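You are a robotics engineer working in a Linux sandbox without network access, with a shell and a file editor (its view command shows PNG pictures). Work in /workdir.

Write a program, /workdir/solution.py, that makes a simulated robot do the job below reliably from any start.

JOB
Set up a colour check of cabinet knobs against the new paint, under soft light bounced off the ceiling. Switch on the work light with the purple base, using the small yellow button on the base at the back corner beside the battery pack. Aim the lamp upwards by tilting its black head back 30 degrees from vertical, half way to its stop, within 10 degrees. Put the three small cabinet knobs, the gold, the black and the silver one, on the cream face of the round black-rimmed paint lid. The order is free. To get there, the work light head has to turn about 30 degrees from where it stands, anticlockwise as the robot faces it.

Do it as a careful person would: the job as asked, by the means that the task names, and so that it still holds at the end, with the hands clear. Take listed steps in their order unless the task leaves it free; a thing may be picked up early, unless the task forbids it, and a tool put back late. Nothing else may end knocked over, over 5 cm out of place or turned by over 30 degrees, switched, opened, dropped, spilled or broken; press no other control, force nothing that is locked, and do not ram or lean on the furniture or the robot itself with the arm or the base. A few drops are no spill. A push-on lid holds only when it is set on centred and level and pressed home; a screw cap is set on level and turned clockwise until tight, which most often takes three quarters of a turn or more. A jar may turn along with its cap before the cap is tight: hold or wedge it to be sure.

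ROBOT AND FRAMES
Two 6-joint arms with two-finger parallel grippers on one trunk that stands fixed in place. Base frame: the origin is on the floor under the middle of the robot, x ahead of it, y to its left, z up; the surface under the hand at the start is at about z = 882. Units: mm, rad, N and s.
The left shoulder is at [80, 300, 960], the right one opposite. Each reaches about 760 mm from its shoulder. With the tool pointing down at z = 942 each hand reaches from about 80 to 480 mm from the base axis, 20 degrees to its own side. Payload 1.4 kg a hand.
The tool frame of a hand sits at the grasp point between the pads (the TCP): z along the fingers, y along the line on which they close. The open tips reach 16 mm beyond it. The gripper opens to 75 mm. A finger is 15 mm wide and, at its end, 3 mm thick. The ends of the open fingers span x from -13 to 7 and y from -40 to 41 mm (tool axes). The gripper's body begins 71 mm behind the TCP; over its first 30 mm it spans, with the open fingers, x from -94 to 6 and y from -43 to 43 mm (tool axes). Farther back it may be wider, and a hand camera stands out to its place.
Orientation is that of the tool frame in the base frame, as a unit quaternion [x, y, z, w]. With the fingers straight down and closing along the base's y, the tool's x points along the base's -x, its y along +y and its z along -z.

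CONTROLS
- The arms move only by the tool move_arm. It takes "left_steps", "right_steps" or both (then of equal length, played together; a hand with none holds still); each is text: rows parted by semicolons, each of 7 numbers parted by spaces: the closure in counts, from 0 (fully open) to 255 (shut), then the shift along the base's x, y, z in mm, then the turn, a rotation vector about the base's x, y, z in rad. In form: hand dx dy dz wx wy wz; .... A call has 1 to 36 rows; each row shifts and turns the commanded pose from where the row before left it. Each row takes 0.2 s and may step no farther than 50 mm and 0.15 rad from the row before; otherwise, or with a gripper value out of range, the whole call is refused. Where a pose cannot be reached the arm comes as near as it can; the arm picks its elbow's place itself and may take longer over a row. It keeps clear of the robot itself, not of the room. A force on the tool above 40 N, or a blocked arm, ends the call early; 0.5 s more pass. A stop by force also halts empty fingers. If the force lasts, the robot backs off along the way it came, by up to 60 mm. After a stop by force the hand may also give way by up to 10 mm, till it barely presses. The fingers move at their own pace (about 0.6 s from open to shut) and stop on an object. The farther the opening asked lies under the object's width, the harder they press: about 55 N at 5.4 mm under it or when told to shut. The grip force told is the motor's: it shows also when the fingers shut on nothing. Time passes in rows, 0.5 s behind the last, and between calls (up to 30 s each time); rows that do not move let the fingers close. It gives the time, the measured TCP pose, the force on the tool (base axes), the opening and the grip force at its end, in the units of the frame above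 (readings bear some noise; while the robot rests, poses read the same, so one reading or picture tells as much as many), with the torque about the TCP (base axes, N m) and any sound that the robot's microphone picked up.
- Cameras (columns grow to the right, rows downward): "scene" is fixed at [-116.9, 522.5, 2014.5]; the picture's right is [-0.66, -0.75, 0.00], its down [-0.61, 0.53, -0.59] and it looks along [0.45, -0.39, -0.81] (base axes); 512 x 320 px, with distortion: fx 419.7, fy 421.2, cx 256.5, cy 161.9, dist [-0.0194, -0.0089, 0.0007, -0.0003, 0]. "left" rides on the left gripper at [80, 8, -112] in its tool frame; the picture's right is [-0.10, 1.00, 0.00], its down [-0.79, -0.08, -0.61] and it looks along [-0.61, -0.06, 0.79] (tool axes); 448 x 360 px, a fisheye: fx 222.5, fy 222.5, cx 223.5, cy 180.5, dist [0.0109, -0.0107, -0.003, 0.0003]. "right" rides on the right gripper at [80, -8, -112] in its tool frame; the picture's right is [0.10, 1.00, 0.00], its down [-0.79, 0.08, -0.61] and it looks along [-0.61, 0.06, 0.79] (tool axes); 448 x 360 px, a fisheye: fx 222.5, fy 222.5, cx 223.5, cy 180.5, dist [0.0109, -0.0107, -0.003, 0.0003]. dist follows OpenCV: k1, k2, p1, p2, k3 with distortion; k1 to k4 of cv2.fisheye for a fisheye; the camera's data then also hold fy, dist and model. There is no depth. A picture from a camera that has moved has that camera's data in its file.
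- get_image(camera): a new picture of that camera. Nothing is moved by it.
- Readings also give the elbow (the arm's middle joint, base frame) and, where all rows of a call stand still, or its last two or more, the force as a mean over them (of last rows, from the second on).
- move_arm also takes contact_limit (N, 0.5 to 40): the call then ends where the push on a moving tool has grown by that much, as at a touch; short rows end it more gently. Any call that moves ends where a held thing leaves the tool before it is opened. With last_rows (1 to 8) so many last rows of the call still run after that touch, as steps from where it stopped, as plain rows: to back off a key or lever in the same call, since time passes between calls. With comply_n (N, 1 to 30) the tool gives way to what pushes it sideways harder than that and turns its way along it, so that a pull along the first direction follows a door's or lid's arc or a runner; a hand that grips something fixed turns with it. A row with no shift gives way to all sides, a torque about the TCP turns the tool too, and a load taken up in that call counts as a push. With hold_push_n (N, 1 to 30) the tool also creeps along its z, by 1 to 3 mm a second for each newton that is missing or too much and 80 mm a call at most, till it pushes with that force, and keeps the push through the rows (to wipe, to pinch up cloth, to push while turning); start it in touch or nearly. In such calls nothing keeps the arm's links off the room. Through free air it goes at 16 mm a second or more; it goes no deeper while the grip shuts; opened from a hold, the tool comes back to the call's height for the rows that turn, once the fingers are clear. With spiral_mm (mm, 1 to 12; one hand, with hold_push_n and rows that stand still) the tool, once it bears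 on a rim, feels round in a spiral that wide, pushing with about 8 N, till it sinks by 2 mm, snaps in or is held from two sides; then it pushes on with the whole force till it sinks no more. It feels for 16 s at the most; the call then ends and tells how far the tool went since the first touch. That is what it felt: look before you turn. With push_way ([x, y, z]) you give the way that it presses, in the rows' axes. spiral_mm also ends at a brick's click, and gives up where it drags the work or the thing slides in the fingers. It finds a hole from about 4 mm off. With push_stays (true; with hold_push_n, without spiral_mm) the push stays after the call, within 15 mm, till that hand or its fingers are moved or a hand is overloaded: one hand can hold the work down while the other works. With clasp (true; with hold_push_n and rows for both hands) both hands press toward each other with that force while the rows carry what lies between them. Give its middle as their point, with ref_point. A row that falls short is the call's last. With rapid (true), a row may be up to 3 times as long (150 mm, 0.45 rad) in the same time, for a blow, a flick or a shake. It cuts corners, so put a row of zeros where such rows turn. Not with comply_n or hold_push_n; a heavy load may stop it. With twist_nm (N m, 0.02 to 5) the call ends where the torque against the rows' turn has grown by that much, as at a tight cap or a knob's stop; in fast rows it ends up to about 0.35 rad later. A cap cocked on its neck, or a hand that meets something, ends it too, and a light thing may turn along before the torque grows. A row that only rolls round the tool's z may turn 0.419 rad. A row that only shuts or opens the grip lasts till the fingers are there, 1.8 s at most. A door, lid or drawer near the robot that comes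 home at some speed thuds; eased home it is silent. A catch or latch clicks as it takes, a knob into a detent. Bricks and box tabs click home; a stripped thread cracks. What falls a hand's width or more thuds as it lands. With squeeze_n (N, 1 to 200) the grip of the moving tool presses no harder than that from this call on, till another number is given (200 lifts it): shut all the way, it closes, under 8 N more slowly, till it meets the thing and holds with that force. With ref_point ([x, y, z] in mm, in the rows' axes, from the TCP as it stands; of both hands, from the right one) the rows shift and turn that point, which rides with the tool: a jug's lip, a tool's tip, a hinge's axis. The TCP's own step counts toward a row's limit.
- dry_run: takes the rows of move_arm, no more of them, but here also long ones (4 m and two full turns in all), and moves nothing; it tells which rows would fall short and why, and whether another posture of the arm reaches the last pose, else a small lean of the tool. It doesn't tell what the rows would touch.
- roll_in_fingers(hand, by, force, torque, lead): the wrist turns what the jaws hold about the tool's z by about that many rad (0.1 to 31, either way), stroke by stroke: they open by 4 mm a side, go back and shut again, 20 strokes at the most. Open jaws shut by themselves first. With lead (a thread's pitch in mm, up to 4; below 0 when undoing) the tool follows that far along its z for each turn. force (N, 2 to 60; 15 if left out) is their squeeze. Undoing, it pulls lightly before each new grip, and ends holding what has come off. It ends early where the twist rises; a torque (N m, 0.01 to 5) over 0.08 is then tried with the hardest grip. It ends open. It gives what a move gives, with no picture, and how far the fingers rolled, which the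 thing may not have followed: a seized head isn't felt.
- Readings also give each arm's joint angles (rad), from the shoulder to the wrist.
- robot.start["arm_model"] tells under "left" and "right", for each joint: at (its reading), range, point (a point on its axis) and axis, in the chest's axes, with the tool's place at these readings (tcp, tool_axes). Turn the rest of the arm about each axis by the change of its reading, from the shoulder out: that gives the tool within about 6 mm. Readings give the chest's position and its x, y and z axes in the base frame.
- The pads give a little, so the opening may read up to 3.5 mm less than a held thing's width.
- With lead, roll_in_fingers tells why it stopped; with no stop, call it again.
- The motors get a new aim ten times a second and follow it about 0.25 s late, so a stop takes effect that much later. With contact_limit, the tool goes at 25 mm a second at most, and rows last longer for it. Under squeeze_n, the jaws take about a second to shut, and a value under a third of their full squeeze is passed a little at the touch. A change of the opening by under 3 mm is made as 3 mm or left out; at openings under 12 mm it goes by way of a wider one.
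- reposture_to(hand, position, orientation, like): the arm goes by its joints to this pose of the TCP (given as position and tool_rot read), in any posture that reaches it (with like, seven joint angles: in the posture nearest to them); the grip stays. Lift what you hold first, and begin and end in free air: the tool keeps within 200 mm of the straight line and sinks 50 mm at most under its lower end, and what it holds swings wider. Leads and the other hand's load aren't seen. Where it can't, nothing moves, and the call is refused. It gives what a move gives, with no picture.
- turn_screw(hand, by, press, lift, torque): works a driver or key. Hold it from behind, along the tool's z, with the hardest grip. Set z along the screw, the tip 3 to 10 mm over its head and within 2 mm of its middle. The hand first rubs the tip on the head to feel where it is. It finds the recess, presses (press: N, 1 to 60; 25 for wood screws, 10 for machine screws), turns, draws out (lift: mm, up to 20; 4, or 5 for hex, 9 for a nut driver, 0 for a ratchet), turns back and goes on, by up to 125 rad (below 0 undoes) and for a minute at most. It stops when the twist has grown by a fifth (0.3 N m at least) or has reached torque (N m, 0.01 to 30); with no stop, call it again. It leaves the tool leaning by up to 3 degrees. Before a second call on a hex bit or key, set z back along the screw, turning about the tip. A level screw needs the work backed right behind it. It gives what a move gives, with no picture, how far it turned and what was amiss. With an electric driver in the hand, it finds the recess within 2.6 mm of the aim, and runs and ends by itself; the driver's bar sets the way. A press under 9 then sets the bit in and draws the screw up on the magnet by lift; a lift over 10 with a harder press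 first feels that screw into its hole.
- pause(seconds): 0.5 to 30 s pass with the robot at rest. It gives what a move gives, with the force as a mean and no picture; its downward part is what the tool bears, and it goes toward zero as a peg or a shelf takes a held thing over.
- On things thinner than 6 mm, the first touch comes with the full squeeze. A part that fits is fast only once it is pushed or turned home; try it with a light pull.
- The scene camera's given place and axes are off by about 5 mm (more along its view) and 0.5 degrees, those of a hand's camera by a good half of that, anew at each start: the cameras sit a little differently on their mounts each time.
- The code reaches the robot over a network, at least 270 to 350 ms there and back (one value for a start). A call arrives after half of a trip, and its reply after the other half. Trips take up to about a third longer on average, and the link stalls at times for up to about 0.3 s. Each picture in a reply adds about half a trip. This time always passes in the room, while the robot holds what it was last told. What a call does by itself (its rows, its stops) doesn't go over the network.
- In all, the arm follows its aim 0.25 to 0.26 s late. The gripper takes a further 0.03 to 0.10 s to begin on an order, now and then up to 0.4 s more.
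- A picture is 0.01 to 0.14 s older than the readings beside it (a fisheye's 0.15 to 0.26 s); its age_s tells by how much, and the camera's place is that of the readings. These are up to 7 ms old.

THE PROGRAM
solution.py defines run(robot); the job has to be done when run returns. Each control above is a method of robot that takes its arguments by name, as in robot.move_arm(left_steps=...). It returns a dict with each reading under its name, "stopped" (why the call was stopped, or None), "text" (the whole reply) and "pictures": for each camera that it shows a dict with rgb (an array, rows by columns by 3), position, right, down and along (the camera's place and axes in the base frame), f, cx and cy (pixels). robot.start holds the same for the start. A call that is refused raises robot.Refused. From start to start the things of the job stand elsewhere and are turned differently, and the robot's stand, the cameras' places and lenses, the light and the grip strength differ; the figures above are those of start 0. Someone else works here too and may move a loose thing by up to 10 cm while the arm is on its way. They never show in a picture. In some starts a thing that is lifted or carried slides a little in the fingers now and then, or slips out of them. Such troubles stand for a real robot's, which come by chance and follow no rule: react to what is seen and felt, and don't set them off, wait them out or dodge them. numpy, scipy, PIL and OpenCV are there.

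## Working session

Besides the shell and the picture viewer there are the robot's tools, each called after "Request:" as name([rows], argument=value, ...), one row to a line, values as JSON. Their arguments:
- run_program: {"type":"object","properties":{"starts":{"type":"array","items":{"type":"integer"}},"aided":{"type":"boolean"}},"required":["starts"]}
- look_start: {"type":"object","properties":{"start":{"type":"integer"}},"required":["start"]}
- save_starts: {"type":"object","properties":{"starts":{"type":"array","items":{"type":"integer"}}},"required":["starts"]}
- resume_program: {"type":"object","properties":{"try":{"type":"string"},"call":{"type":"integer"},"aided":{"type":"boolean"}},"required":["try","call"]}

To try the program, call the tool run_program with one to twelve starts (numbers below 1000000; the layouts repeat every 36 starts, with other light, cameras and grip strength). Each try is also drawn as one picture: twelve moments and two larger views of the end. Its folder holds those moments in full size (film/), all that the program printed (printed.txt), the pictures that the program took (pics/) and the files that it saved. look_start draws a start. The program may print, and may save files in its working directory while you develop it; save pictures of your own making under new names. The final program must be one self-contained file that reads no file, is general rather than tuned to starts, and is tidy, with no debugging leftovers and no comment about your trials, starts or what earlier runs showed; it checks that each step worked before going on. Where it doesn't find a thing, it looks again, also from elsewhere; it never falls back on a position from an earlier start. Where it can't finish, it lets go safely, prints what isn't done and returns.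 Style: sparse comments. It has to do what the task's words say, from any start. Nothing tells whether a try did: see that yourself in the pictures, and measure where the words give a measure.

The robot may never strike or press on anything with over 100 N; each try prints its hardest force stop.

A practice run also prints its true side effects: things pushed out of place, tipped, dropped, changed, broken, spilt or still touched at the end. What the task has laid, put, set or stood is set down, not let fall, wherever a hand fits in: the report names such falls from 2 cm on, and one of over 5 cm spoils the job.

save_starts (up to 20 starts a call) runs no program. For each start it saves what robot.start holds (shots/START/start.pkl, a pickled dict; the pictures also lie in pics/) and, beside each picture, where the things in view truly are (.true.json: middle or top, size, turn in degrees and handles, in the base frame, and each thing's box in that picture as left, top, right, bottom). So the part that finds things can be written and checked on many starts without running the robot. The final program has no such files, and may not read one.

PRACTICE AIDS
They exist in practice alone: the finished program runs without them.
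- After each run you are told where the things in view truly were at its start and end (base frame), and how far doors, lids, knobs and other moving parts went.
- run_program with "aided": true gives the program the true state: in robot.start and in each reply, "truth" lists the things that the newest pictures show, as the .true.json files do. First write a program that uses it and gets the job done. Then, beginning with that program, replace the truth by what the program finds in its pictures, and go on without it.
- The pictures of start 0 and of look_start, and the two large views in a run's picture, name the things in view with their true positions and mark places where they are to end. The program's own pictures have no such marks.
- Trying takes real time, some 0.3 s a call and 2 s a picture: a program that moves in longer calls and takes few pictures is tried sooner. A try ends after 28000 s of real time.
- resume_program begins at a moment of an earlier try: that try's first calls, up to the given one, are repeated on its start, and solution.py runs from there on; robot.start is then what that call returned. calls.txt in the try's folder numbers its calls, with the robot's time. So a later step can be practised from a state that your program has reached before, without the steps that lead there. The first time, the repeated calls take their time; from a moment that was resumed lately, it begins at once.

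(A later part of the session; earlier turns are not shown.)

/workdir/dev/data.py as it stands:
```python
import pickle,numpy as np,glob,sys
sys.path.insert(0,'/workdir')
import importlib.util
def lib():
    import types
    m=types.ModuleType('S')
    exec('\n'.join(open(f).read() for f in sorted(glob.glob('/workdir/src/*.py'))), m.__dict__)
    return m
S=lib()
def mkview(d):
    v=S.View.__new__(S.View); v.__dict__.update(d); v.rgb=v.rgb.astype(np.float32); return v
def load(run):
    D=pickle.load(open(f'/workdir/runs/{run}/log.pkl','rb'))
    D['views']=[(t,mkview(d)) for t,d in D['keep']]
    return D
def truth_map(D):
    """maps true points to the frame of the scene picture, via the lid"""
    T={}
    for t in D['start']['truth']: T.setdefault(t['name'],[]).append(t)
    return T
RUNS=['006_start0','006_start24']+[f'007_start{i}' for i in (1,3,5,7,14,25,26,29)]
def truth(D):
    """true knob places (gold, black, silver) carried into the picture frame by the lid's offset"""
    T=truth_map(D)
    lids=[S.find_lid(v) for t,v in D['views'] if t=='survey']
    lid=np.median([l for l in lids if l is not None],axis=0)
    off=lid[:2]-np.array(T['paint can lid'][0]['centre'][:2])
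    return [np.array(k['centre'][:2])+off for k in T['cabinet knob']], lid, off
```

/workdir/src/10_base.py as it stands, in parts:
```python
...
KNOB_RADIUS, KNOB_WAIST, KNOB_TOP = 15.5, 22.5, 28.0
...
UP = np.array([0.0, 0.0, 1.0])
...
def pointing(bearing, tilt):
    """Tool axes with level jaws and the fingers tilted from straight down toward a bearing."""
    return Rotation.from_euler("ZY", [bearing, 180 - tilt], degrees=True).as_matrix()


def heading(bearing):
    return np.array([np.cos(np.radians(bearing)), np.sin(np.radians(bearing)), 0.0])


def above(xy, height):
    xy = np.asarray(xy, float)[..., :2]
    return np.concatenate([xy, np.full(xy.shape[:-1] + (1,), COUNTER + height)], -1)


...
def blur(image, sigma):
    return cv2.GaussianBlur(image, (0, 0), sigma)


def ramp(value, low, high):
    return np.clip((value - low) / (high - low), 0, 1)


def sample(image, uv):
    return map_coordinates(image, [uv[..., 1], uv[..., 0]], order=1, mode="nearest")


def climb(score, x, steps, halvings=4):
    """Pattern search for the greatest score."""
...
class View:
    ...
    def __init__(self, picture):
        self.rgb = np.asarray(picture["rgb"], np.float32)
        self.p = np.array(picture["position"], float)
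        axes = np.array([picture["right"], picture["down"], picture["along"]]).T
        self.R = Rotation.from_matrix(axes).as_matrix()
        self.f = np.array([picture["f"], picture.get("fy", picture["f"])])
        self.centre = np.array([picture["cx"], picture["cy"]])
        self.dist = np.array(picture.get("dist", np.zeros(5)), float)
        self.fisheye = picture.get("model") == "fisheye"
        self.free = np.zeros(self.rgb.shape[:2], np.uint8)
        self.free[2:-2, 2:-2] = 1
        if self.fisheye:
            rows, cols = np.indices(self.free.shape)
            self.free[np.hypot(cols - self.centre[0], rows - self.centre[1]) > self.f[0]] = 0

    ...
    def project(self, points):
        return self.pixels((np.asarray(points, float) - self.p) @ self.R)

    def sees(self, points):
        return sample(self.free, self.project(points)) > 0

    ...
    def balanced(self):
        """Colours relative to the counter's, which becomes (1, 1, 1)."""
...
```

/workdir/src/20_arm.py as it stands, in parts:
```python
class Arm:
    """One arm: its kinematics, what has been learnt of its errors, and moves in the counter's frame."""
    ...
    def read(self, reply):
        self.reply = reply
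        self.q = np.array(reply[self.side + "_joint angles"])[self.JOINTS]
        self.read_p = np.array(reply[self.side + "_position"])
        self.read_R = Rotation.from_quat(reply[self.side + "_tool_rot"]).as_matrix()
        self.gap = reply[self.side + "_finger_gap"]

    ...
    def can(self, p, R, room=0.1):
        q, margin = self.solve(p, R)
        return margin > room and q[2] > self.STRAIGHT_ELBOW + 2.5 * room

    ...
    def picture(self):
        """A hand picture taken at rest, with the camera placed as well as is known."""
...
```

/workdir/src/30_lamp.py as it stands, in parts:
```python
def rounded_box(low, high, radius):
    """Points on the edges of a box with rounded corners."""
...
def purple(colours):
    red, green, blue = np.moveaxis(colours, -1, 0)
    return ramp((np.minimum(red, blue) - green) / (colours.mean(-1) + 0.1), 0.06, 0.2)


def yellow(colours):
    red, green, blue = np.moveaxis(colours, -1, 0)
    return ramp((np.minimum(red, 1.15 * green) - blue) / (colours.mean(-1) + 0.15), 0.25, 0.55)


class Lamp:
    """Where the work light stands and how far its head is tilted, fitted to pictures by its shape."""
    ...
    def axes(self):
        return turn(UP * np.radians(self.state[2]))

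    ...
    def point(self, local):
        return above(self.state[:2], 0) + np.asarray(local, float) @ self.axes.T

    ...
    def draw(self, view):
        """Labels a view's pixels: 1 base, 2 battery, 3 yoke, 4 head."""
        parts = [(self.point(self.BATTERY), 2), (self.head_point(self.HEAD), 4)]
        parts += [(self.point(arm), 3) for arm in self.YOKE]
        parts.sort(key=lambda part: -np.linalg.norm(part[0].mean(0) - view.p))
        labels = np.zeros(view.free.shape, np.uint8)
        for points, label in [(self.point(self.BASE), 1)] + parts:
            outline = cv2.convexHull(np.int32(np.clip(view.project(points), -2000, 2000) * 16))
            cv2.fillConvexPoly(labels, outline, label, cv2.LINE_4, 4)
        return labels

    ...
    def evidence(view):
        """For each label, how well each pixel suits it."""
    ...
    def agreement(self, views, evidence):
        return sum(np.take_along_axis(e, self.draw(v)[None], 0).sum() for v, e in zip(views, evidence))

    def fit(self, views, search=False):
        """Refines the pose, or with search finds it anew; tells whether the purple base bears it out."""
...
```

View /workdir/view/a.png

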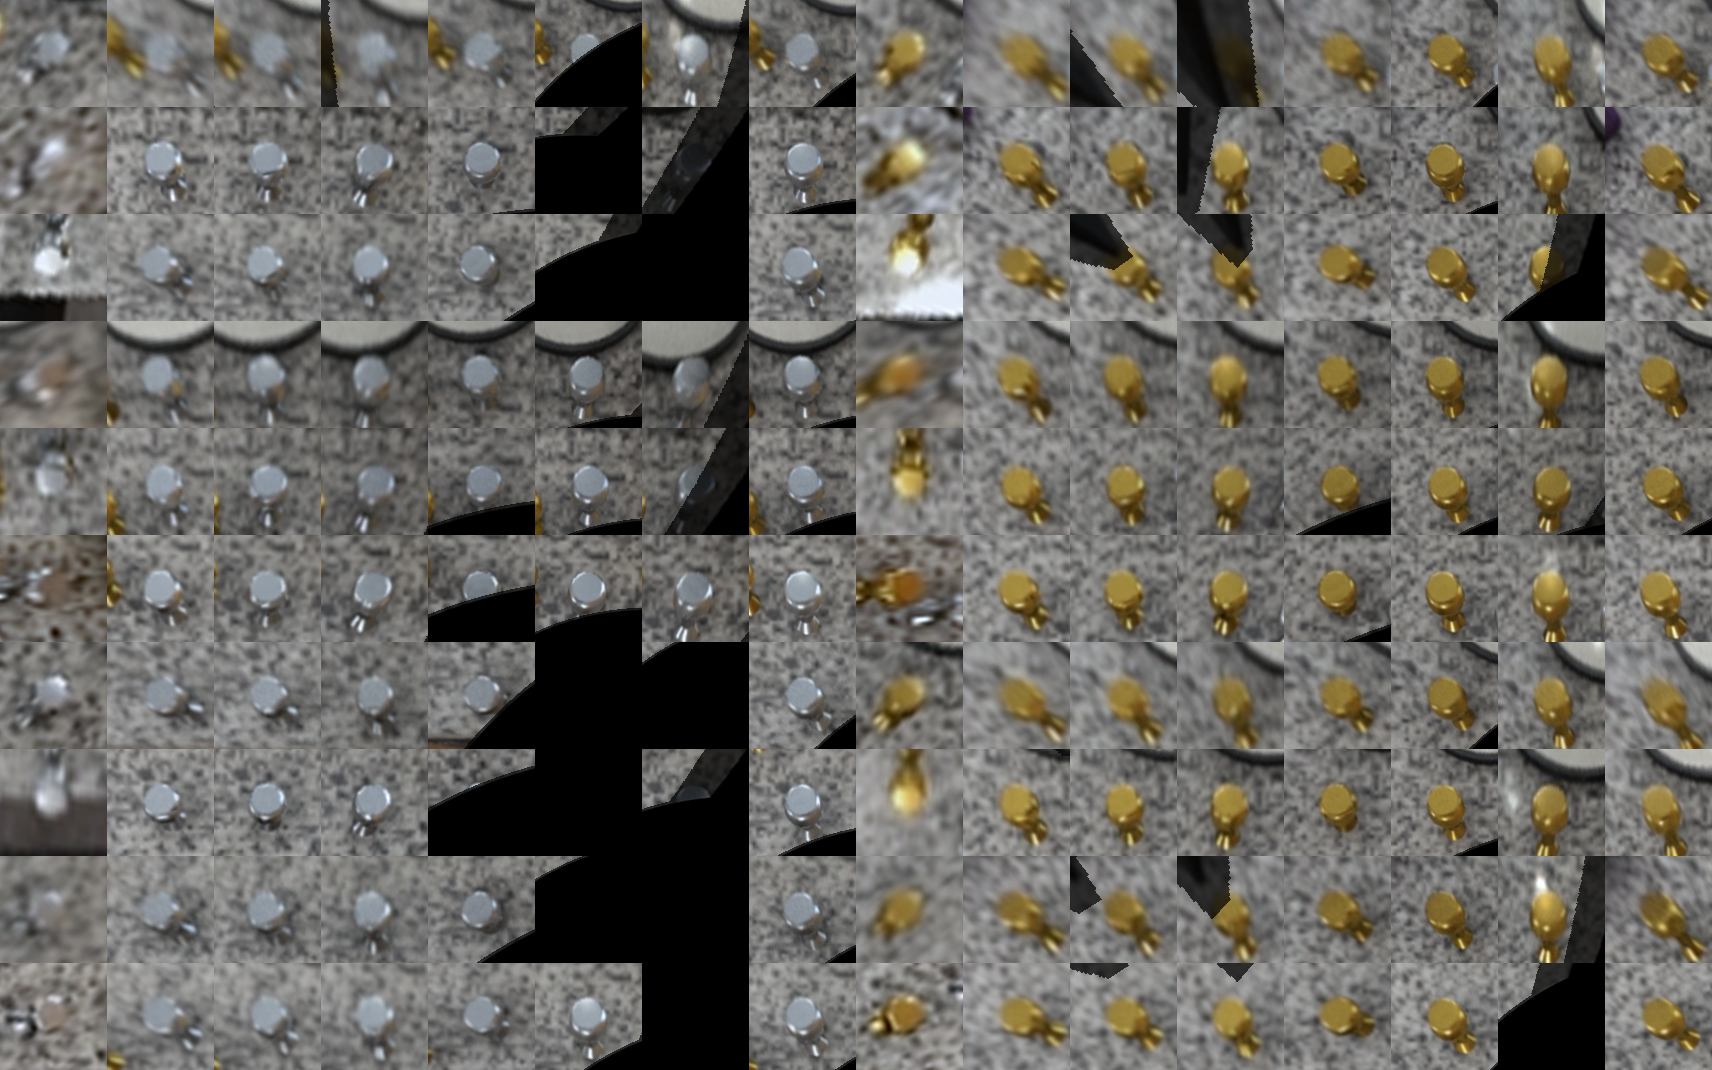

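```bash
cd /workdir && cat > dev/t15.py <<'E'
from data import *
import cv2,copy
np.set_printoptions(precision=2,suppress=True,linewidth=200)
for r in RUNS:
    D=load(r); K,lid,off=truth(D); T=truth_map(D)
    sd=np.array(T['flat screwdriver'][0]['centre'][:2])+off-50*S.heading(18)[:2]
    out=[]
    for k,h in ((K[0],28),(K[1],28),(K[2],28),(sd,28),(lid[:2]-[30,0],4)):
        c=[]
        for t,v in D['views'][1:]:
            P=S.above(k+np.array([[0,0],[5,0],[-5,0],[0,5],[0,-5]]),h)
            if v.sees(P).all():
                b=v.balanced(); c.append([S.sample(b[...,i],v.project(P)).mean() for i in range(3)])
        c=np.array(c); 
        out.append(np.median(c,0)); 
        if k is K[2]: bl=(c[:,2]-c[:,0])/c.mean(1); br=c.mean(1)
    print(r[4:],*out,'| silver blue',bl.min().round(2),bl.max().round(2),'bright',br.min().round(2),br.max().round(2))
rows=[]
for r in RUNS[:10:2]:
    D=load(r); ims=[]
    for i in (1,2,4,7):
        b=S.blur(D['views'][i][1].balanced(),1.0)
        ims.append(np.clip(128+600*(b[...,2]-b[...,0])/(b.mean(-1)+.1),0,255)[:200][::-1,::-1])
    rows.append(np.hstack(ims))
cv2.imwrite('/workdir/view/a.png',np.vstack(rows).astype(np.uint8))
E
cd dev && python3 t15.py
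```

```text
start0 [1.11 0.93 0.44] [0.38 0.39 0.41] [1.09 1.16 1.22] [1.53 1.26 0.45] [1.38 1.38 1.33] | silver blue 0.08 0.12 bright 1.13 1.27
start24 [1.14 0.97 0.44] [0.34 0.36 0.38] [1.1  1.19 1.27] [1.54 1.26 0.35] [1.32 1.32 1.28] | silver blue 0.12 0.14 bright 1.05 1.28
start1 [1.09 0.9  0.4 ] [0.44 0.46 0.48] [1.14 1.2  1.27] [1.41 1.18 0.56] [1.49 1.51 1.48] | silver blue 0.11 0.15 bright 1.04 1.25
start3 [1.16 0.98 0.44] [0.35 0.36 0.38] [1.   1.07 1.13] [1.44 1.18 0.37] [1.25 1.26 1.22] | silver blue 0.07 0.13 bright 0.81 1.23
start5 [1.14 0.97 0.44] [0.34 0.36 0.37] [1.05 1.12 1.2 ] [1.45 1.18 0.31] [1.29 1.29 1.24] | silver blue 0.13 0.15 bright 0.99 1.25
start7 [1.23 1.05 0.47] [0.37 0.39 0.41] [1.06 1.13 1.2 ] [1.56 1.27 0.35] [1.3  1.3  1.26] | silver blue 0.11 0.13 bright 0.97 1.29
start14 [1.09 0.91 0.43] [0.36 0.37 0.4 ] [1.07 1.13 1.2 ] [1.51 1.23 0.37] [1.35 1.36 1.31] | silver blue 0.11 0.12 bright 1.06 1.21
start25 [1.22 1.04 0.47] [0.37 0.39 0.41] [1.14 1.22 1.3 ] [1.52 1.25 0.43] [1.33 1.32 1.28] | silver blue 0.12 0.15 bright 1.19 1.28
start26 [1.   0.83 0.36] [0.39 0.41 0.42] [1.1  1.18 1.25] [1.53 1.26 0.41] [1.35 1.36 1.33] | silver blue 0.11 0.12 bright 1.04 1.19
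start29 [1.19 1.01 0.45] [0.44 0.45 0.47] [1.16 1.24 1.31] [1.56 1.28 0.4 ] [1.53 1.55 1.51] | silver blue 0.11 0.12 bright 1.14 1.29
```

View /workdir/view/a.png

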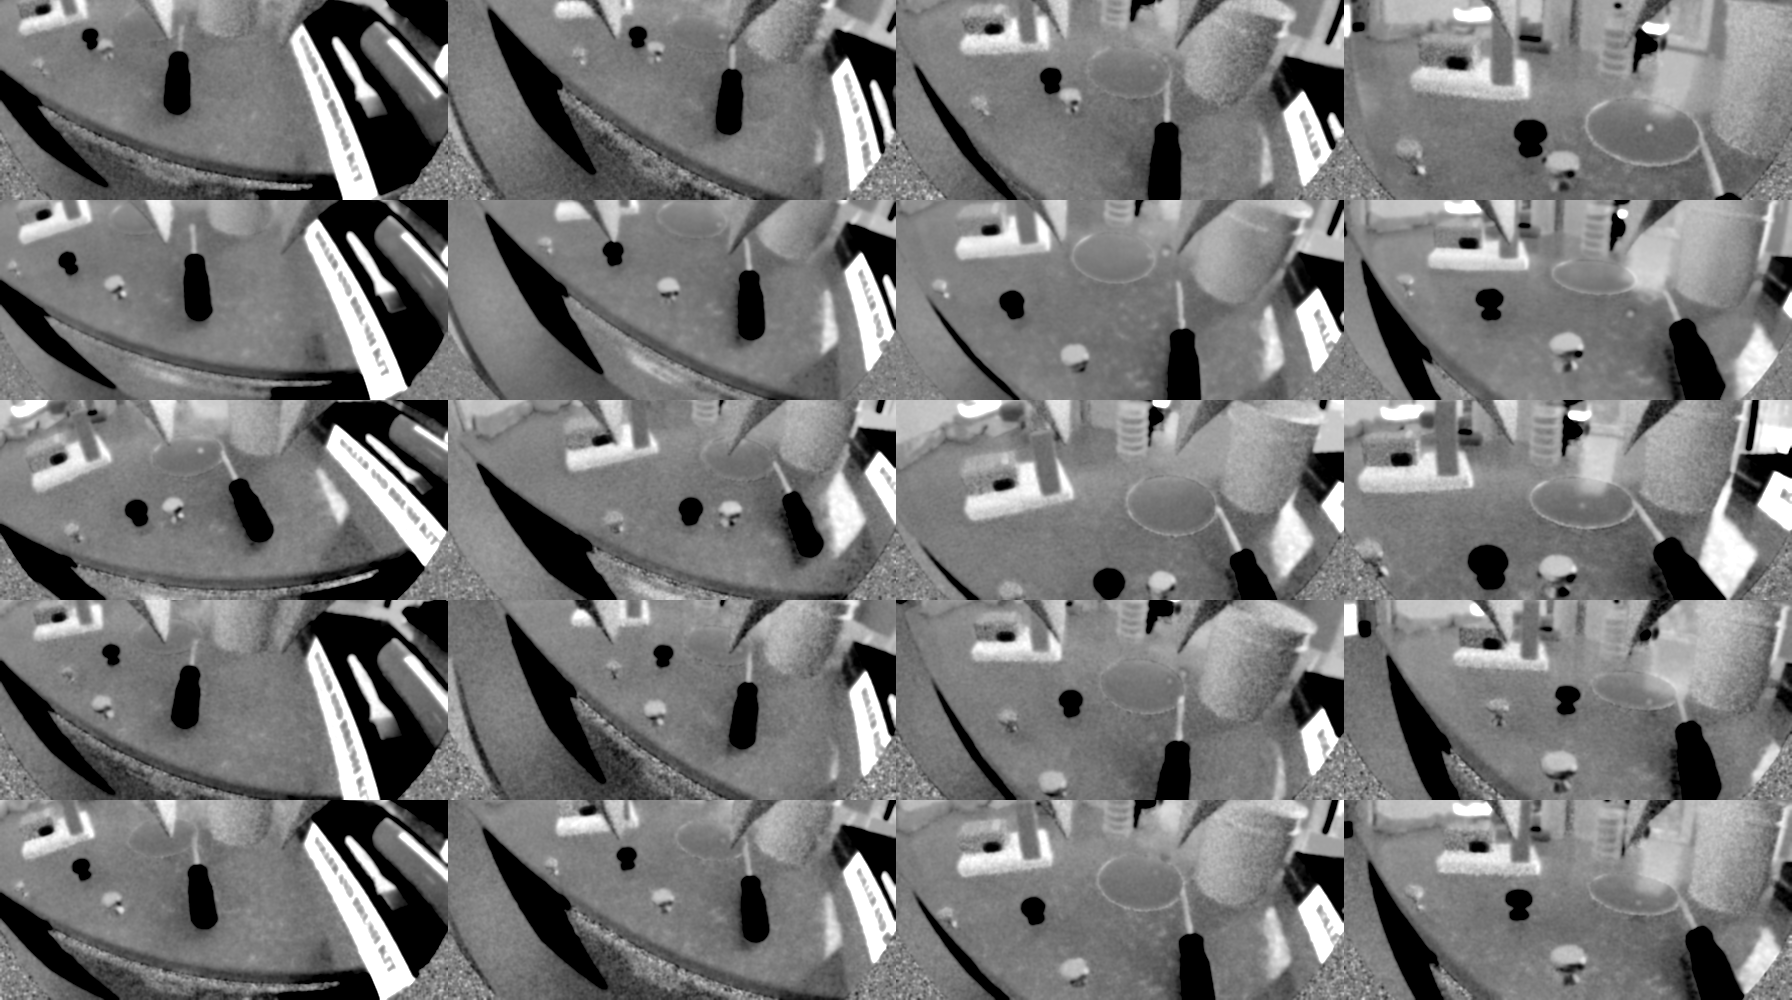

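```bash
cd /workdir && cat > src/40_knobs.py <<'E'
def knob_colour(view, kind):
    """How far each pixel has the colour of this knob."""
    if kind not in view.tints:
        colours = blur(view.balanced(), 0.7)
        if kind == "gold":
            tint = yellow(colours)
        elif kind == "black":
            tint = 1 - ramp(colours.max(-1), 0.5, 0.8)
        else:
            level = colours.mean(-1)
            steel = blur((colours[..., 2] - colours[..., 0]) / (level + 0.1), 0.7)
            tint = ramp(steel, 0.0, 0.1) * ramp(level, 0.55, 0.75) * (1 - purple(colours))
        view.tints[kind] = tint
    return view.tints[kind]


def knob_likeness(view, kind, centres):
    """How well a knob's head with its middle at these points fits a view; NaN where that is hidden."""
    # Radius and height of the head's rings; the underside of the silver one mirrors the counter.
    rings = np.array([(11.0, 5.5), (KNOB_RADIUS, 0.0), (11.0, -5.5)])[:2 if kind == "silver" else 3]
    ray = centres - view.p
    across = np.cross(ray, UP)
    across /= np.linalg.norm(across, axis=-1, keepdims=True) + 1e-9
    upward = np.cross(across, ray / np.linalg.norm(ray, axis=-1, keepdims=True))
    angles = np.radians(np.arange(-90, 270, 22.5))[:, None]
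    ways = np.cos(angles) * across[:, None] + np.sin(angles) * upward[:, None]
    level = np.linalg.norm(ways[..., :2], axis=-1, keepdims=True) + 1e-9
    radius, height = np.moveaxis(rings[(level * rings[:, 0] + ways[..., 2:] * rings[:, 1]).argmax(-1)], -1, 0)
    outline = radius[..., None] * ways * [1, 1, 0] / level + height[..., None] * UP
    offsets = [0.4 * outline] + [outline + gap * ways for gap in (-4, -1.5, 1.5, 4, 20)]
    uv = view.project(centres[:, None] + np.array(offsets))
    seen = sample(view.free, uv) > 0
    tint = sample(knob_colour(view, kind), uv) * seen
    inside = tint[:3].sum((0, 2)) / (seen[:3].sum((0, 2)) + 1e-9)
    beside = tint[3:5, :, 2:-1].sum((0, 2)) / (seen[3:5, :, 2:-1].sum((0, 2)) + 1e-9)
    around = (tint[5] + np.roll(tint[5], 1, -1)).max(-1) / 2
    return np.where(seen[:5].mean((0, 2)) > 0.85, inside - beside - 0.3 * around, np.nan)


def find_knob(views, kind, near, reach, floor=0.0):
    """The middle of a knob's head within reach of a place, and how sure that is."""
    def score(centres):
        fits = np.array([knob_likeness(view, kind, centres) for view in views])
        return np.nansum(fits, 0) / np.maximum(np.isfinite(fits).sum(0), len(views) / 2)

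    steps = np.arange(-reach, reach + 1, 5.0)
    grid = np.array(list(itertools.product(steps, steps)))
    grid = above(grid[np.hypot(*grid.T) <= reach] + near[:2], floor + KNOB_WAIST)
    likely = np.sum([sample(knob_colour(v, kind), v.project(grid)) * v.sees(grid) for v in views], 0) > 0.3
    if not likely.any():
        return None, 0.0
    first = grid[likely][score(grid[likely]).argmax()]
    return climb(lambda p: score(p[None])[0], first, [2, 2, 0], 2)
E
python3 - <<'E'
import re
s=open('/workdir/src/10_base.py').read()
s=s.replace("""        self.fisheye = picture.get("model") == "fisheye"
""","""        self.fisheye = picture.get("model") == "fisheye"
        self.tints = {}
""")
open('/workdir/src/10_base.py','w').write(s)
s=open('/workdir/dev/data.py').read()
s=s.replace("v.rgb=v.rgb.astype(np.float32); return v","v.rgb=v.rgb.astype(np.float32); v.tints={}; return v")
open('/workdir/dev/data.py','w').write(s)
E
cat > dev/t16.py <<'E'
from data import *
import time,itertools
np.set_printoptions(precision=1,suppress=True,linewidth=200)
for r in RUNS:
    D=load(r); K,lid,off=truth(D)
    sv=[v for t,v in D['views'] if t=='survey']; hv=[v for t,v in D['views'] if t=='high']
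    print(r[4:])
    for i,kind in enumerate(('gold','black','silver')):
        t0=time.time()
        p,s=S.find_knob(sv,kind,lid[:2]+[-100,40],350); dt=time.time()-t0
        g=S.above(np.array(list(itertools.product(np.arange(330,750,4.),np.arange(-450,300,4.)))),22.5)
        g=g[np.linalg.norm(g-p,axis=1)>25]
        def second(views,g):
            g=g[np.sum([S.sample(S.knob_colour(v,kind),v.project(g))*v.sees(g) for v in views],0)>.3]
            f=np.array([S.knob_likeness(v,kind,g) for v in views]); f=np.nansum(f,0)/np.maximum(np.isfinite(f).sum(0),len(views)/2)
            return f'{f.max():.2f}@{g[f.argmax(),:2]-lid[:2]}'
        p1,s1=S.find_knob([hv[i]],kind,p,120)
        print(f'   {kind:6} err',p[:2]-K[i],f'{s:.2f} second',second(sv,g),'| high',(p1-p)[:2] if p1 is not None else None,f'{s1:.2f} second',second([hv[i]],g),'| singles',[round(S.knob_likeness(v,kind,p[None])[0],2).item() for v in sv],f'{dt:.1f}s')
E
cd dev && python3 t16.py
```

```text
start0
   gold   err [ 2. -1.] 0.78 second 0.43@[-112.7 -102.1] | high [0.  1.5] 0.93 second 0.01@[-128.7   65.9] | singles [0.72, 0.77, nan, 0.85] 0.2s
   black  err [ 3. -1.] 0.82 second 0.21@[  -0.7 -374.1] | high [0.  0.5] 0.89 second 0.35@[-100.7   13.9] | singles [0.79, 0.83, 0.87, 0.78] 0.5s
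   silver err [7.5 1.5] 0.64 second 0.32@[  -8.7 -314.1] | high [-1.  -0.5] 0.63 second 0.27@[ 39.3 245.9] | singles [0.54, 0.67, 0.68, 0.67] 0.3s
start24
   gold   err [0.5 0.5] 0.89 second 0.45@[-114.1 -101.3] | high [-0.5  0. ] 0.96 second 0.11@[-134.1   94.7] | singles [0.88, 0.89, 0.85, 0.93] 0.1s
   black  err [-0.5  0.5] 0.76 second 0.19@[25.9 54.7] | high [0.5 0. ] 0.80 second 0.34@[-102.1   -5.3] | singles [0.85, 0.75, 0.82, 0.62] 0.5s
   silver err [5.5 0. ] 0.72 second 0.19@[ 29.9 230.7] | high [ 1.  -0.5] 0.76 second 0.47@[  1.9 290.7] | singles [0.78, 0.77, 0.64, 0.7] 0.3s
start1
   gold   err [4. 1.] 0.84 second 0.41@[-130.7 -151. ] | high [0. 1.] 0.92 second 0.16@[-198.7   33. ] | singles [0.8, nan, nan, 0.89] 0.1s
   black  err [ 5. -1.] 0.83 second 0.23@[-170.7  193. ] | high [0. 1.] 0.86 second 0.34@[-86.7  53. ] | singles [nan, 0.86, 0.84, 0.8] 0.5s
   silver err [7. 5.] 0.69 second 0.26@[ -30.7 -367. ] | high [-0.5  0.5] 0.77 second 0.21@[-30.7 101. ] | singles [0.66, 0.73, 0.73, 0.65] 0.3s
start3
   gold   err [1.5 2. ] 0.88 second 0.43@[-115.8 -100.6] | high [-0.5 -1. ] 0.96 second 0.15@[-143.8   35.4] | singles [0.83, 0.89, 0.88, 0.93] 0.1s
   black  err [1.  3.5] 0.83 second 0.24@[24.2 55.4] | high [-1. -1.] 0.79 second 0.38@[-111.8   19.4] | singles [0.91, 0.83, 0.84, 0.73] 0.5s
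   silver err [5.5 2.5] 0.70 second 0.22@[ 36.2 239.4] | high [ 0.5 -2.5] 0.73 second 0.41@[ -51.8 -172.6] | singles [0.71, 0.74, 0.62, 0.74] 0.3s
start5
   gold   err [-1.5 -1. ] 0.91 second 0.38@[-115.  -104.8] | high [0. 0.] 0.97 second 0.69@[-119.  -100.8] | singles [0.91, 0.88, 0.9, 0.93] 0.1s
   black  err [-4. -1.] 0.81 second 0.17@[29.  55.2] | high [1.5 1. ] 0.78 second 0.30@[-99.  -16.8] | singles [0.88, 0.85, 0.69, nan] 0.5s
   silver err [ 3.5 -1.5] 0.72 second 0.26@[  1.  287.2] | high [0.5 1. ] 0.76 second 0.51@[  1.  295.2] | singles [0.72, 0.77, 0.68, 0.71] 0.3s
start7
   gold   err [0.5 0.5] 0.92 second 0.41@[-114.3 -101.2] | high [0.  0.5] 0.96 second 0.46@[-122.3 -101.2] | singles [0.91, 0.9, 0.93, 0.95] 0.1s
   black  err [-0.5  1.5] 0.83 second 0.20@[ 69.7 502.8] | high [1. 1.] 0.73 second 0.47@[-290.3  102.8] | singles [0.91, 0.71, 0.86, nan] 0.5s
   silver err [4.5 0. ] 0.69 second 0.22@[ 29.7 230.8] | high [0.5 1. ] 0.74 second 0.48@[ -2.3 274.8] | singles [0.68, 0.71, 0.66, nan] 0.3s
start14
   gold   err [1. 0.] 0.85 second 0.45@[-114.6 -103.1] | high [0.5 1. ] 0.96 second 0.00@[-138.6   36.9] | singles [0.81, 0.85, 0.83, 0.89] 0.1s
   black  err [ 0.5 -0.5] 0.82 second 0.18@[-214.6   68.9] | high [-0.5 -0.5] 0.93 second 0.26@[101.4 252.9] | singles [0.87, 0.86, 0.78, 0.77] 0.6s
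   silver err [5.5 2.5] 0.63 second 0.31@[ -10.6 -315.1] | high [0.5 0. ] 0.72 second 0.26@[ 33.4 232.9] | singles [0.63, 0.69, 0.65, 0.56] 0.3s
start25
   gold   err [1.  0.5] 0.90 second 0.43@[-115.8 -100. ] | high [0.5 0. ] 0.94 second 0.76@[-111.8  -96. ] | singles [0.87, 0.89, 0.9, 0.93] 0.1s
   black  err [1. 0.] 0.76 second 0.21@[28.2 52. ] | high [-0.5  0. ] 0.86 second 0.28@[-275.8  144. ] | singles [0.92, 0.8, 0.86, 0.47] 0.5s
   silver err [5.5 1. ] 0.67 second 0.16@[ 36.2 320. ] | high [1.  0.5] 0.76 second 0.35@[  8.2 284. ] | singles [0.69, 0.68, 0.63, nan] 0.3s
start26
   gold   err [1.  1.5] 0.85 second 0.44@[-115.2 -100.3] | high [0.5 1. ] 0.97 second 0.15@[-171.2   91.7] | singles [0.82, 0.84, nan, 0.9] 0.1s
   black  err [1. 3.] 0.86 second 0.20@[-211.2   -8.3] | high [1.  0.5] 0.86 second 0.25@[-51.2  79.7] | singles [0.83, 0.87, 0.91, 0.84] 0.5s
   silver err [4. 4.] 0.65 second 0.23@[   4.8 -320.3] | high [-0.5 -1. ] 0.73 second 0.29@[  0.8 291.7] | singles [0.65, 0.65, 0.65, 0.65] 0.3s
start29
   gold   err [1.5 0.5] 0.86 second 0.43@[-109.  -147.4] | high [-0.5  0. ] 0.95 second 0.17@[-281.    56.6] | singles [0.84, 0.88, 0.86, 0.87] 0.1s
   black  err [ 1.  -0.5] 0.85 second 0.19@[  19.  -347.4] | high [0.  1.5] 0.93 second 0.29@[-101.    24.6] | singles [0.81, 0.85, 0.85, 0.91] 0.4s
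   silver err [6.  2.5] 0.68 second 0.31@[   3.  -363.4] | high [1. 0.] 0.76 second 0.27@[ 35.  184.6] | singles [0.65, 0.69, 0.7, 0.68] 0.3s
```

```bash
cd /workdir && python3 - <<'E'
s=open('/workdir/src/40_knobs.py').read()
s=s.replace("""    # Radius and height of the head's rings; the underside of the silver one mirrors the counter.
    rings = np.array([(11.0, 5.5), (KNOB_RADIUS, 0.0), (11.0, -5.5)])[:2 if kind == "silver" else 3]
""","""    rings = KNOB_RINGS[kind]
""")
s='''# Radius and height over the head's middle of the rings that outline what has the knob's colour.
KNOB_RINGS = {"gold": np.array([(11.0, 5.5), (KNOB_RADIUS, 0.0), (11.0, -5.5)]),
              "black": np.array([(11.0, 5.5), (KNOB_RADIUS, 0.0), (11.0, -5.5)]),
              "silver": np.array([(11.0, 5.5), (KNOB_RADIUS, 0.0)])}


'''+s
open('/workdir/src/40_knobs.py','w').write(s)
E
cat > dev/t17.py <<'E'
from data import *
np.set_printoptions(precision=1,suppress=True,linewidth=200)
DD=[load(r) for r in RUNS]
TT=[truth(D) for D in DD]
def ev(kind,i):
    E=[]
    for D,(K,lid,off) in zip(DD,TT):
        sc=(lid[2]+0.0)/67.0
        k=lid[:2]+(K[i]-lid[:2])*sc
        sv=[v for t,v in D['views'] if t=='survey']; hv=[v for t,v in D['views'] if t=='high']
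        d=k-[60,-300]; d/=np.linalg.norm(d); B=np.array([d,[-d[1],d[0]]])
        p,s=S.find_knob(sv,kind,k,10); p1,s1=S.find_knob([hv[i]],kind,k,10)
        E.append([*(B@(p[:2]-k)),s*10,*(B@(p1[:2]-k)),s1*10])
    E=np.array(E); print(kind,S.KNOB_RINGS[kind].tolist(),'mean',E.mean(0),'std',E.std(0))
ev('gold',0); ev('black',1); ev('silver',2)
for rings in ([(11,5.5),(14,3)],[(12,5.5),(14,3.5)],[(13.,5.)],[(14.,4.5)],[(15.,4)]):
    S.KNOB_RINGS['silver']=np.array(rings,float); ev('silver',2)
E
cd dev && python3 t17.py
```

```text
gold [[11.0, 5.5], [15.5, 0.0], [11.0, -5.5]] mean [ 1.4 -0.2  8.7  1.8  0.1  9.5] std [0.7 0.8 0.4 0.8 0.7 0.2]
black [[11.0, 5.5], [15.5, 0.0], [11.0, -5.5]] mean [ 1.  -0.4  8.2  1.7 -0.2  8.5] std [1.7 1.1 0.3 1.8 1.  0.6]
silver [[11.0, 5.5], [15.5, 0.0]] mean [ 6.  -0.2  6.8  6.4 -0.2  7.4] std [0.5 1.3 0.3 0.6 1.3 0.4]
silver [[11.0, 5.5], [14.0, 3.0]] mean [ 4.1 -0.2  7.6  3.3 -0.1  8.5] std [0.5 1.3 0.4 0.6 1.  0.4]
silver [[12.0, 5.5], [14.0, 3.5]] mean [ 3.8 -0.2  7.6  2.7 -0.1  8.5] std [0.5 1.4 0.4 0.7 1.  0.4]
silver [[13.0, 5.0]] mean [ 2.9 -0.2  7.6  1.7 -0.3  8.6] std [0.4 1.3 0.5 0.5 1.  0.4]
silver [[14.0, 4.5]] mean [ 3.  -0.2  7.6  1.8 -0.2  8.4] std [0.5 1.2 0.4 0.7 1.  0.4]
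silver [[15.0, 4.0]] mean [ 3.2 -0.3  7.1  2.7 -0.1  7.7] std [0.4 1.3 0.4 0.5 1.1 0.4]
```

```bash
cd /workdir && sed -i 's/"silver": np.array(\[(11.0, 5.5), (KNOB_RADIUS, 0.0)\])}/"silver": np.array([(13.0, 5.0)])}/' src/40_knobs.py && cat > dev/t18.py <<'E'
from data import *
class R: pass
r=R(); r.start=pickle.load(open('/workdir/shots/0/start.pkl','rb'))
L,Rt=S.Arm(r,'left'),S.Arm(r,'right')
print('ranges',np.degrees(Rt.low).round(),np.degrees(Rt.high).round())
for z in (1100,1140,1180):
  for rr in (220,260,300):
    p=L.base+rr*S.heading(-45); p[2]=z
    print('L',z,rr,[t for t in range(20,100,10) if L.can(p,S.pointing(-45,t))])
for z in (1100,1140):
    p=np.array([420,60,z]); print('R',z,[t for t in range(20,100,10) if Rt.can(p,S.pointing(45,t))])
# least tilt against radius and yaw off the radial
for rr in (400,450,500,550,580,600,620,640):
    p=S.above(Rt.base+rr*S.heading(20),30); row=[]
    for dy in (-45,-30,-15,0,15,30,45):
        ts=[t for t in range(0,80,1) if Rt.can(p,S.pointing(20+dy,t),0.05)]
        row.append((ts[0],ts[-1]) if ts else None)
    print(rr,row)
E
cd dev && python3 t18.py
```

```text
ranges [-148.  -88.   14.  -88.    2. -118.] [173. 118. 175.  88. 178. 118.]
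L 1100 220 [30, 40, 50, 60, 70, 80, 90]
L 1100 260 [30, 40, 50, 60, 70, 80, 90]
L 1100 300 [30, 40, 50, 60, 70, 80, 90]
L 1140 220 [40, 50, 60, 70, 80, 90]
L 1140 260 [40, 50, 60, 70, 80, 90]
L 1140 300 [30, 40, 50, 60, 70, 80, 90]
L 1180 220 [50, 60, 70, 80, 90]
L 1180 260 [40, 50, 60, 70, 80, 90]
L 1180 300 [40, 50, 60, 70, 80, 90]
R 1100 [40, 50, 60, 70, 80, 90]
R 1140 [50, 60, 70, 80, 90]
400 [(0, 79), (0, 79), (0, 79), (0, 79), (0, 79), (0, 79), (0, 79)]
450 [(6, 79), (6, 79), (6, 79), (6, 79), (6, 79), (6, 79), (6, 79)]
500 [(17, 79), (16, 79), (15, 79), (15, 79), (15, 79), (16, 79), (17, 79)]
550 [(33, 79), (29, 79), (27, 79), (26, 79), (27, 79), (29, 79), (33, 79)]
580 [(42, 79), (36, 79), (33, 79), (33, 79), (33, 79), (36, 79), (42, 79)]
600 [(48, 79), (41, 79), (38, 79), (37, 79), (38, 79), (41, 79), (48, 79)]
620 [(54, 79), (46, 79), (42, 79), (41, 79), (42, 79), (46, 79), (54, 79)]
640 [(60, 79), (51, 79), (47, 79), (46, 79), (47, 79), (51, 79), (60, 79)]
```

```bash
cd /workdir && cat > dev/t19.py <<'E'
from data import *
import cv2
rows=[]
for r in (RUNS[1],RUNS[4],RUNS[9]):
    D=load(r); K,lid,off=truth(D); T=truth_map(D)
    lamp=S.Lamp(*(np.array(T['work light'][0]['centre'][:2])+off),-45,0)
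    ims=[]
    for i in (1,4,5,7):
        v=D['views'][i][1]; lab=lamp.draw(v)
        c=v.project(lamp.point([0,0,60])).astype(int)
        big=cv2.resize(v.rgb.astype(np.uint8)[...,::-1],None,fx=3,fy=3,interpolation=cv2.INTER_CUBIC)
        L=cv2.resize(lab,None,fx=3,fy=3,interpolation=cv2.INTER_NEAREST)
        e=(cv2.dilate(L,np.ones((2,2)))!=L); big[e]=(0,255,0)
        big=np.pad(big,((300,300),(300,300),(0,0)))
        ims.append(big[c[1]*3+300-190:c[1]*3+300+190,c[0]*3+300-220:c[0]*3+300+220][::-1,::-1])
    rows.append(np.hstack(ims))
cv2.imwrite('/workdir/view/a.png',np.vstack(rows))
E
cd dev && python3 t19.py
```

```text
(no output)
```

View /workdir/view/a.png

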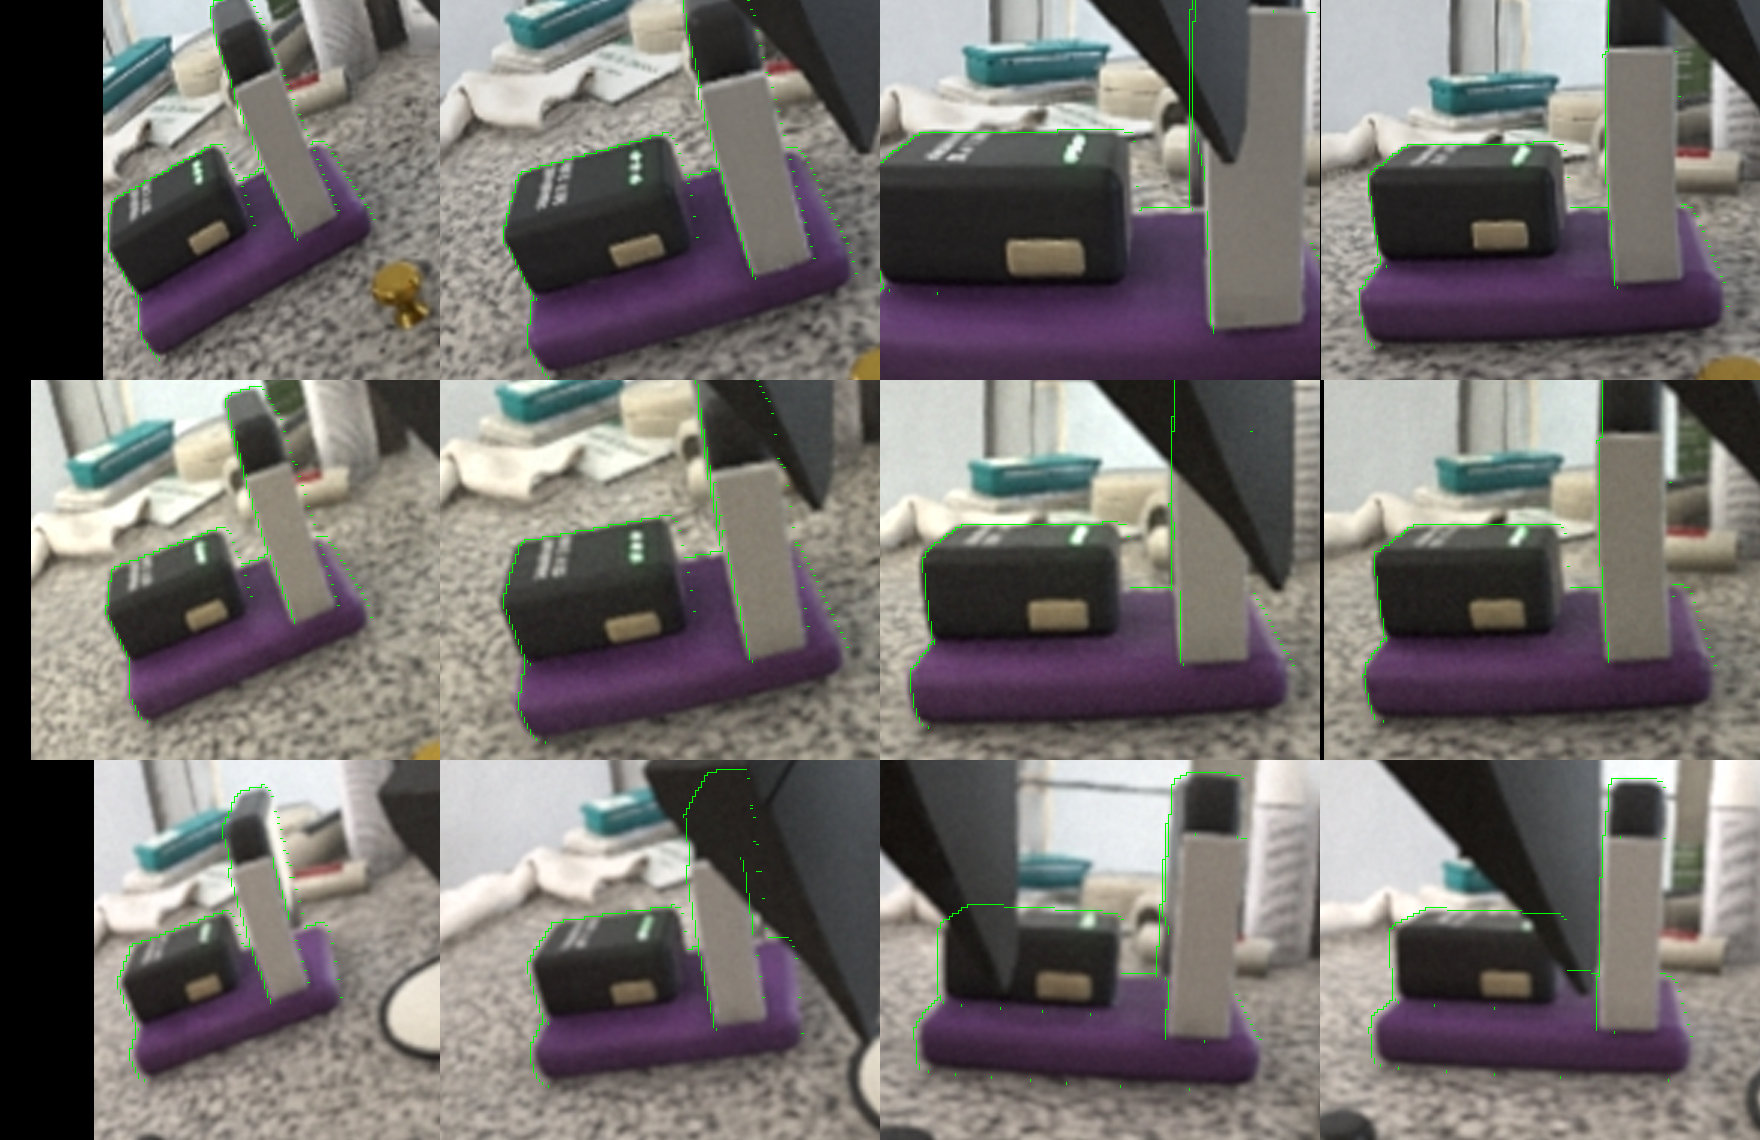

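```bash
cd /workdir && python3 - <<'E'
s=open('/workdir/src/30_lamp.py').read()
s=s.replace("""            outline = cv2.convexHull(np.int32(np.clip(view.project(points), -2000, 2000) * 16))
            cv2.fillConvexPoly(labels, outline, label, cv2.LINE_4, 4)
""","""            uv = np.clip(view.project(points), -2000, 2000)
            # Filling takes in every pixel that an edge touches, so draw the outline a little smaller.
            uv -= 0.5 * np.sign(uv - uv.mean(0))
            cv2.fillConvexPoly(labels, cv2.convexHull(np.int32(uv * 16)), label, cv2.LINE_8, 4)
""")
open('/workdir/src/30_lamp.py','w').write(s)
E
cat > dev/t20.py <<'E'
from data import *
np.set_printoptions(precision=1,suppress=True,linewidth=200)
from multiprocessing import Pool
DD=[load(r) for r in RUNS]; TT=[truth(D) for D in DD]
items=[]
for D,(K,lid,off) in zip(DD,TT):
    T=truth_map(D); c=np.array(T['work light'][0]['centre'][:2])+off
    vs=[v for t,v in D['views'] if t!='scene']
    # scale from the true knob spacing
    sv=vs[:4]; g=S.find_knob(sv,'gold',K[0],12)[0][:2]; b=S.find_knob(sv,'black',K[1],12)[0][:2]
    sc=np.linalg.norm(b-lid[:2])/np.linalg.norm(K[1]-lid[:2])
    c=lid[:2]+(c-lid[:2])*sc
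    items.append((c,vs,[S.Lamp.evidence(v) for v in vs],sc,lid[2]))
print([(round(i[3],3),round(i[4]/i[3],1)) for i in items])
def setm(x):
    S.Lamp.BASE=S.rounded_box((-x[0],-x[1],x[2]),(x[0],x[1],x[3]),x[4])
    S.Lamp.BATTERY=S.rounded_box((x[5],-x[7],30),(x[6],x[7],x[8]),x[9])
    S.Lamp.YOKE=[S.rounded_box((x[10],y-3,30),(x[11],y+3,x[12]),1) for y in (-x[13],x[13])]
    S.Lamp.HEAD=S.rounded_box((-x[14],-x[15],-45),(x[14],x[15],x[16]),x[17])
x0=[90,62,0,30,8,-84,14,33,75,5,40,70,130,59,14,54,45,5]
def sc(x):
    setm(x); return sum(S.Lamp(*c,-45,0).agreement(vs[:5],ev[:5]) for c,vs,ev,_,_ in items)
def test():
    for c,vs,ev,_,_ in items:
        l=S.Lamp(*(c+[8,-6]),-40,10); ok=l.fit(vs[:4]); print('  ',ok,(l.state[:2]-c)@l.axes[:2,:2],l.state[2:],end='')
    print()
test()
x,b=S.climb(sc,x0,[2]*18,1); print(x,b,sc(x0)); setm(x); test()
E
cd dev && time python3 t20.py
```

```text
[(np.float64(0.988), np.float64(67.4)), (np.float64(1.003), np.float64(66.8)), (np.float64(0.984), np.float64(67.3)), (np.float64(1.003), np.float64(67.2)), (np.float64(1.011), np.float64(67.2)), (np.float64(1.004), np.float64(67.0)), (np.float64(0.997), np.float64(67.3)), (np.float64(0.997), np.float64(67.1)), (np.float64(1.004), np.float64(67.2)), (np.float64(0.996), np.float64(67.2))]
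   True [-0.6 11.7] [-46.   -8.5]   True [-0.4  8.1] [-45.2   0. ]   True [-0.3 12.4] [-46.6  -5. ]   True [ 1.1 11.3] [-46.6  -2.8]   True [-0.   5.7] [-45.2   1.5]   True [-1.3  9. ] [-45.2  -1.5]   True [-1.6  9. ] [-45.2   1. ]   True [0.2 8.1] [-46.   -2.5]   True [ 0.1 11.1] [-45.6  -4. ]   True [-1.5 10.2] [-45.2  -3.2]
[ 90.  60.   2.  29.  10. -88.  14.  24.  67.  11.  40.  70. 132.  55.  12.  51.  44.  11.] 112147.125 88432.516
   True [-0.   2.8] [-45.2  -3.5]   True [-0.9 -0.9] [-45.1   2. ]   True [0.3 3.2] [-46.  -5.]   True [0.7 2.1] [-45.2   1. ]   True [-0.6 -3.4] [-44.3  -0.8]   True [-1.1  0.4] [-44.7  -6.8]   True [-0.7 -0. ] [-45.2  -1. ]   True [-0.3  0.7] [-44.5  -3.5]   True [1.  2.5] [-45.2   1.5]   True [-1.2  0.9] [-44.7   3.8]
real	0m46.857s
user	0m46.071s
sys	0m0.664s
```

```bash
cd /workdir && python3 - <<'E'
import pickle
s=pickle.load(open('shots/0/start.pkl','rb'))
for t in s['truth']:
    if any(w in t['name'] for w in ('light','battery','lid','knob','screwdriver','pail')): print({k:v for k,v in t.items() if k not in('box','boxes')})
E
```

```text
Traceback (most recent call last):
  File "<stdin>", line 3, in <module>
KeyError: 'truth'
```

```bash
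cd /workdir && python3 - <<'E'
import pickle
s=pickle.load(open('runs/006_start0/log.pkl','rb'))['start']
for t in s['truth']:
    if any(w in t['name'] for w in ('light','battery','lid','knob','screwdriver','pail')): print({k:v for k,v in t.items() if k not in('box','boxes')})
E
```

```text
{'name': 'work light button', 'centre': [553.0, 262.0, 948.0], 'handles': [[553.0, 262.0, 950.0]], 'moves': 'slides', 'axis': [0.0, 0.0, -1.0], 'now': -0.0, 'shut_open': [0.0, 3.0]}
{'name': 'work light head', 'centre': [609.0, 141.0, 1030.0], 'handles': [[609.0, 141.0, 1075.0]], 'moves': 'turns', 'axis': [-0.71, -0.71, 0.0], 'pivot': [609.0, 141.0, 1030.0], 'now': 0.0, 'shut_open': [0.0, 60.0]}
{'name': 'cabinet knob', 'centre': [526.0, 10.0, 929.0], 'size': [31.0, 31.0, 28.0], 'yaw': -99.0, 'tilt': 0, 'foot_top_z': [915.0, 943.0]}
{'name': 'paint can lid', 'centre': [635.0, -72.0, 918.0], 'size': [150.0, 150.0, 7.0], 'yaw': -90.0, 'tilt': 0, 'foot_top_z': [915.0, 922.0]}
{'name': 'cabinet knob', 'centre': [420.0, 52.0, 929.0], 'size': [31.0, 31.0, 28.0], 'yaw': 132.0, 'tilt': 0, 'foot_top_z': [915.0, 943.0]}
{'name': 'cabinet knob', 'centre': [509.0, -40.0, 929.0], 'size': [31.0, 31.0, 28.0], 'yaw': 22.0, 'tilt': 0, 'foot_top_z': [915.0, 943.0]}
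{'name': 'flat screwdriver', 'centre': [529.0, -172.0, 929.0], 'size': [200.0, 29.0, 29.0], 'yaw': 18.0, 'tilt': 9, 'foot_top_z': [913.0, 946.0]}
{'name': 'battery pack', 'centre': [545.0, 205.0, 968.0], 'size': [66.0, 98.0, 45.0], 'yaw': 45.0, 'tilt': 0, 'foot_top_z': [945.0, 990.0]}
{'name': 'work light', 'centre': [570.0, 180.0, 980.0], 'size': [124.0, 180.0, 130.0], 'yaw': 45.0, 'tilt': 0, 'foot_top_z': [915.0, 1045.0]}
```

```bash
cd /workdir && python3 - <<'E'
s=open('dev/t20.py').read()
i=s.index('test()\nx,b')
s=s[:i]+'''
for x in ([90,60,1,29,10,-84,14,33,75,10,40,70,130,56,13,51,45,9],[90,60,2,29,10,-85,14,30,72,10,40,70,131,55,13,51,45,10],[90,61,1,30,12,-84,14,32,74,12,40,70,130,55,13,51,45,10]):
    setm(x); print(sc(x)); test()
'''
open('dev/t21.py','w').write(s)
E
cd dev && time python3 t21.py | tail -6
```

```text
101351.375
   True [-1.   6.9] [-46.  -5.]   True [-0.2  3. ] [-46.    0.5]   True [0.6 7.3] [-47.3  -4.8]   True [1.5 6.4] [-47.1  -0.5]   True [-0.7  0.7] [-44.9   0. ]   True [-0.4  3.9] [-45.6  -3. ]   True [-2.7  5.7] [-44.1  -4.8]   True [0.1 3.7] [-46.   -3.8]   True [0.5 6.2] [-45.6   0.2]   True [-1.1  4.6] [-45.4  -4. ]
106603.22
   True [-1.1  4.6] [-46.   -8.8]   True [-1.2  1.6] [-44.7   0.5]   True [0.2 6. ] [-46.8  -7.2]   True [1.  4.6] [-46.   1.]   True [-0.3 -1.1] [-45.2  -0.8]   True [-0.7  2.1] [-45.6  -3.8]   True [-0.7  2.1] [-46.  -4.]   True [0.3 1.8] [-45.6  -3. ]   True [0.6 3.5] [-46.   -0.2]   True [-0.   2.8] [-46.    1.5]
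106170.55
   True [-0.8  4.9] [-45.8  -4.8]   True [-0.9  1.9] [-45.2  -1.2]   True [-0.2  6.4] [-46.4  -6.2]   True [1.7 4.6] [-46.4   0.5]   True [-0.7 -0.7] [-45.1  -1.5]   True [-0.4  2.5] [-46.   -3.2]   True [-0.6  3. ] [-46.   -3.8]   True [0.3 2.5] [-46.4  -4. ]   True [0.3 5.3] [-45.6  -1.5]   True [-1.1  3.9] [-45.4   4.2]
real	0m30.805s
user	0m30.238s
sys	0m0.611s
```

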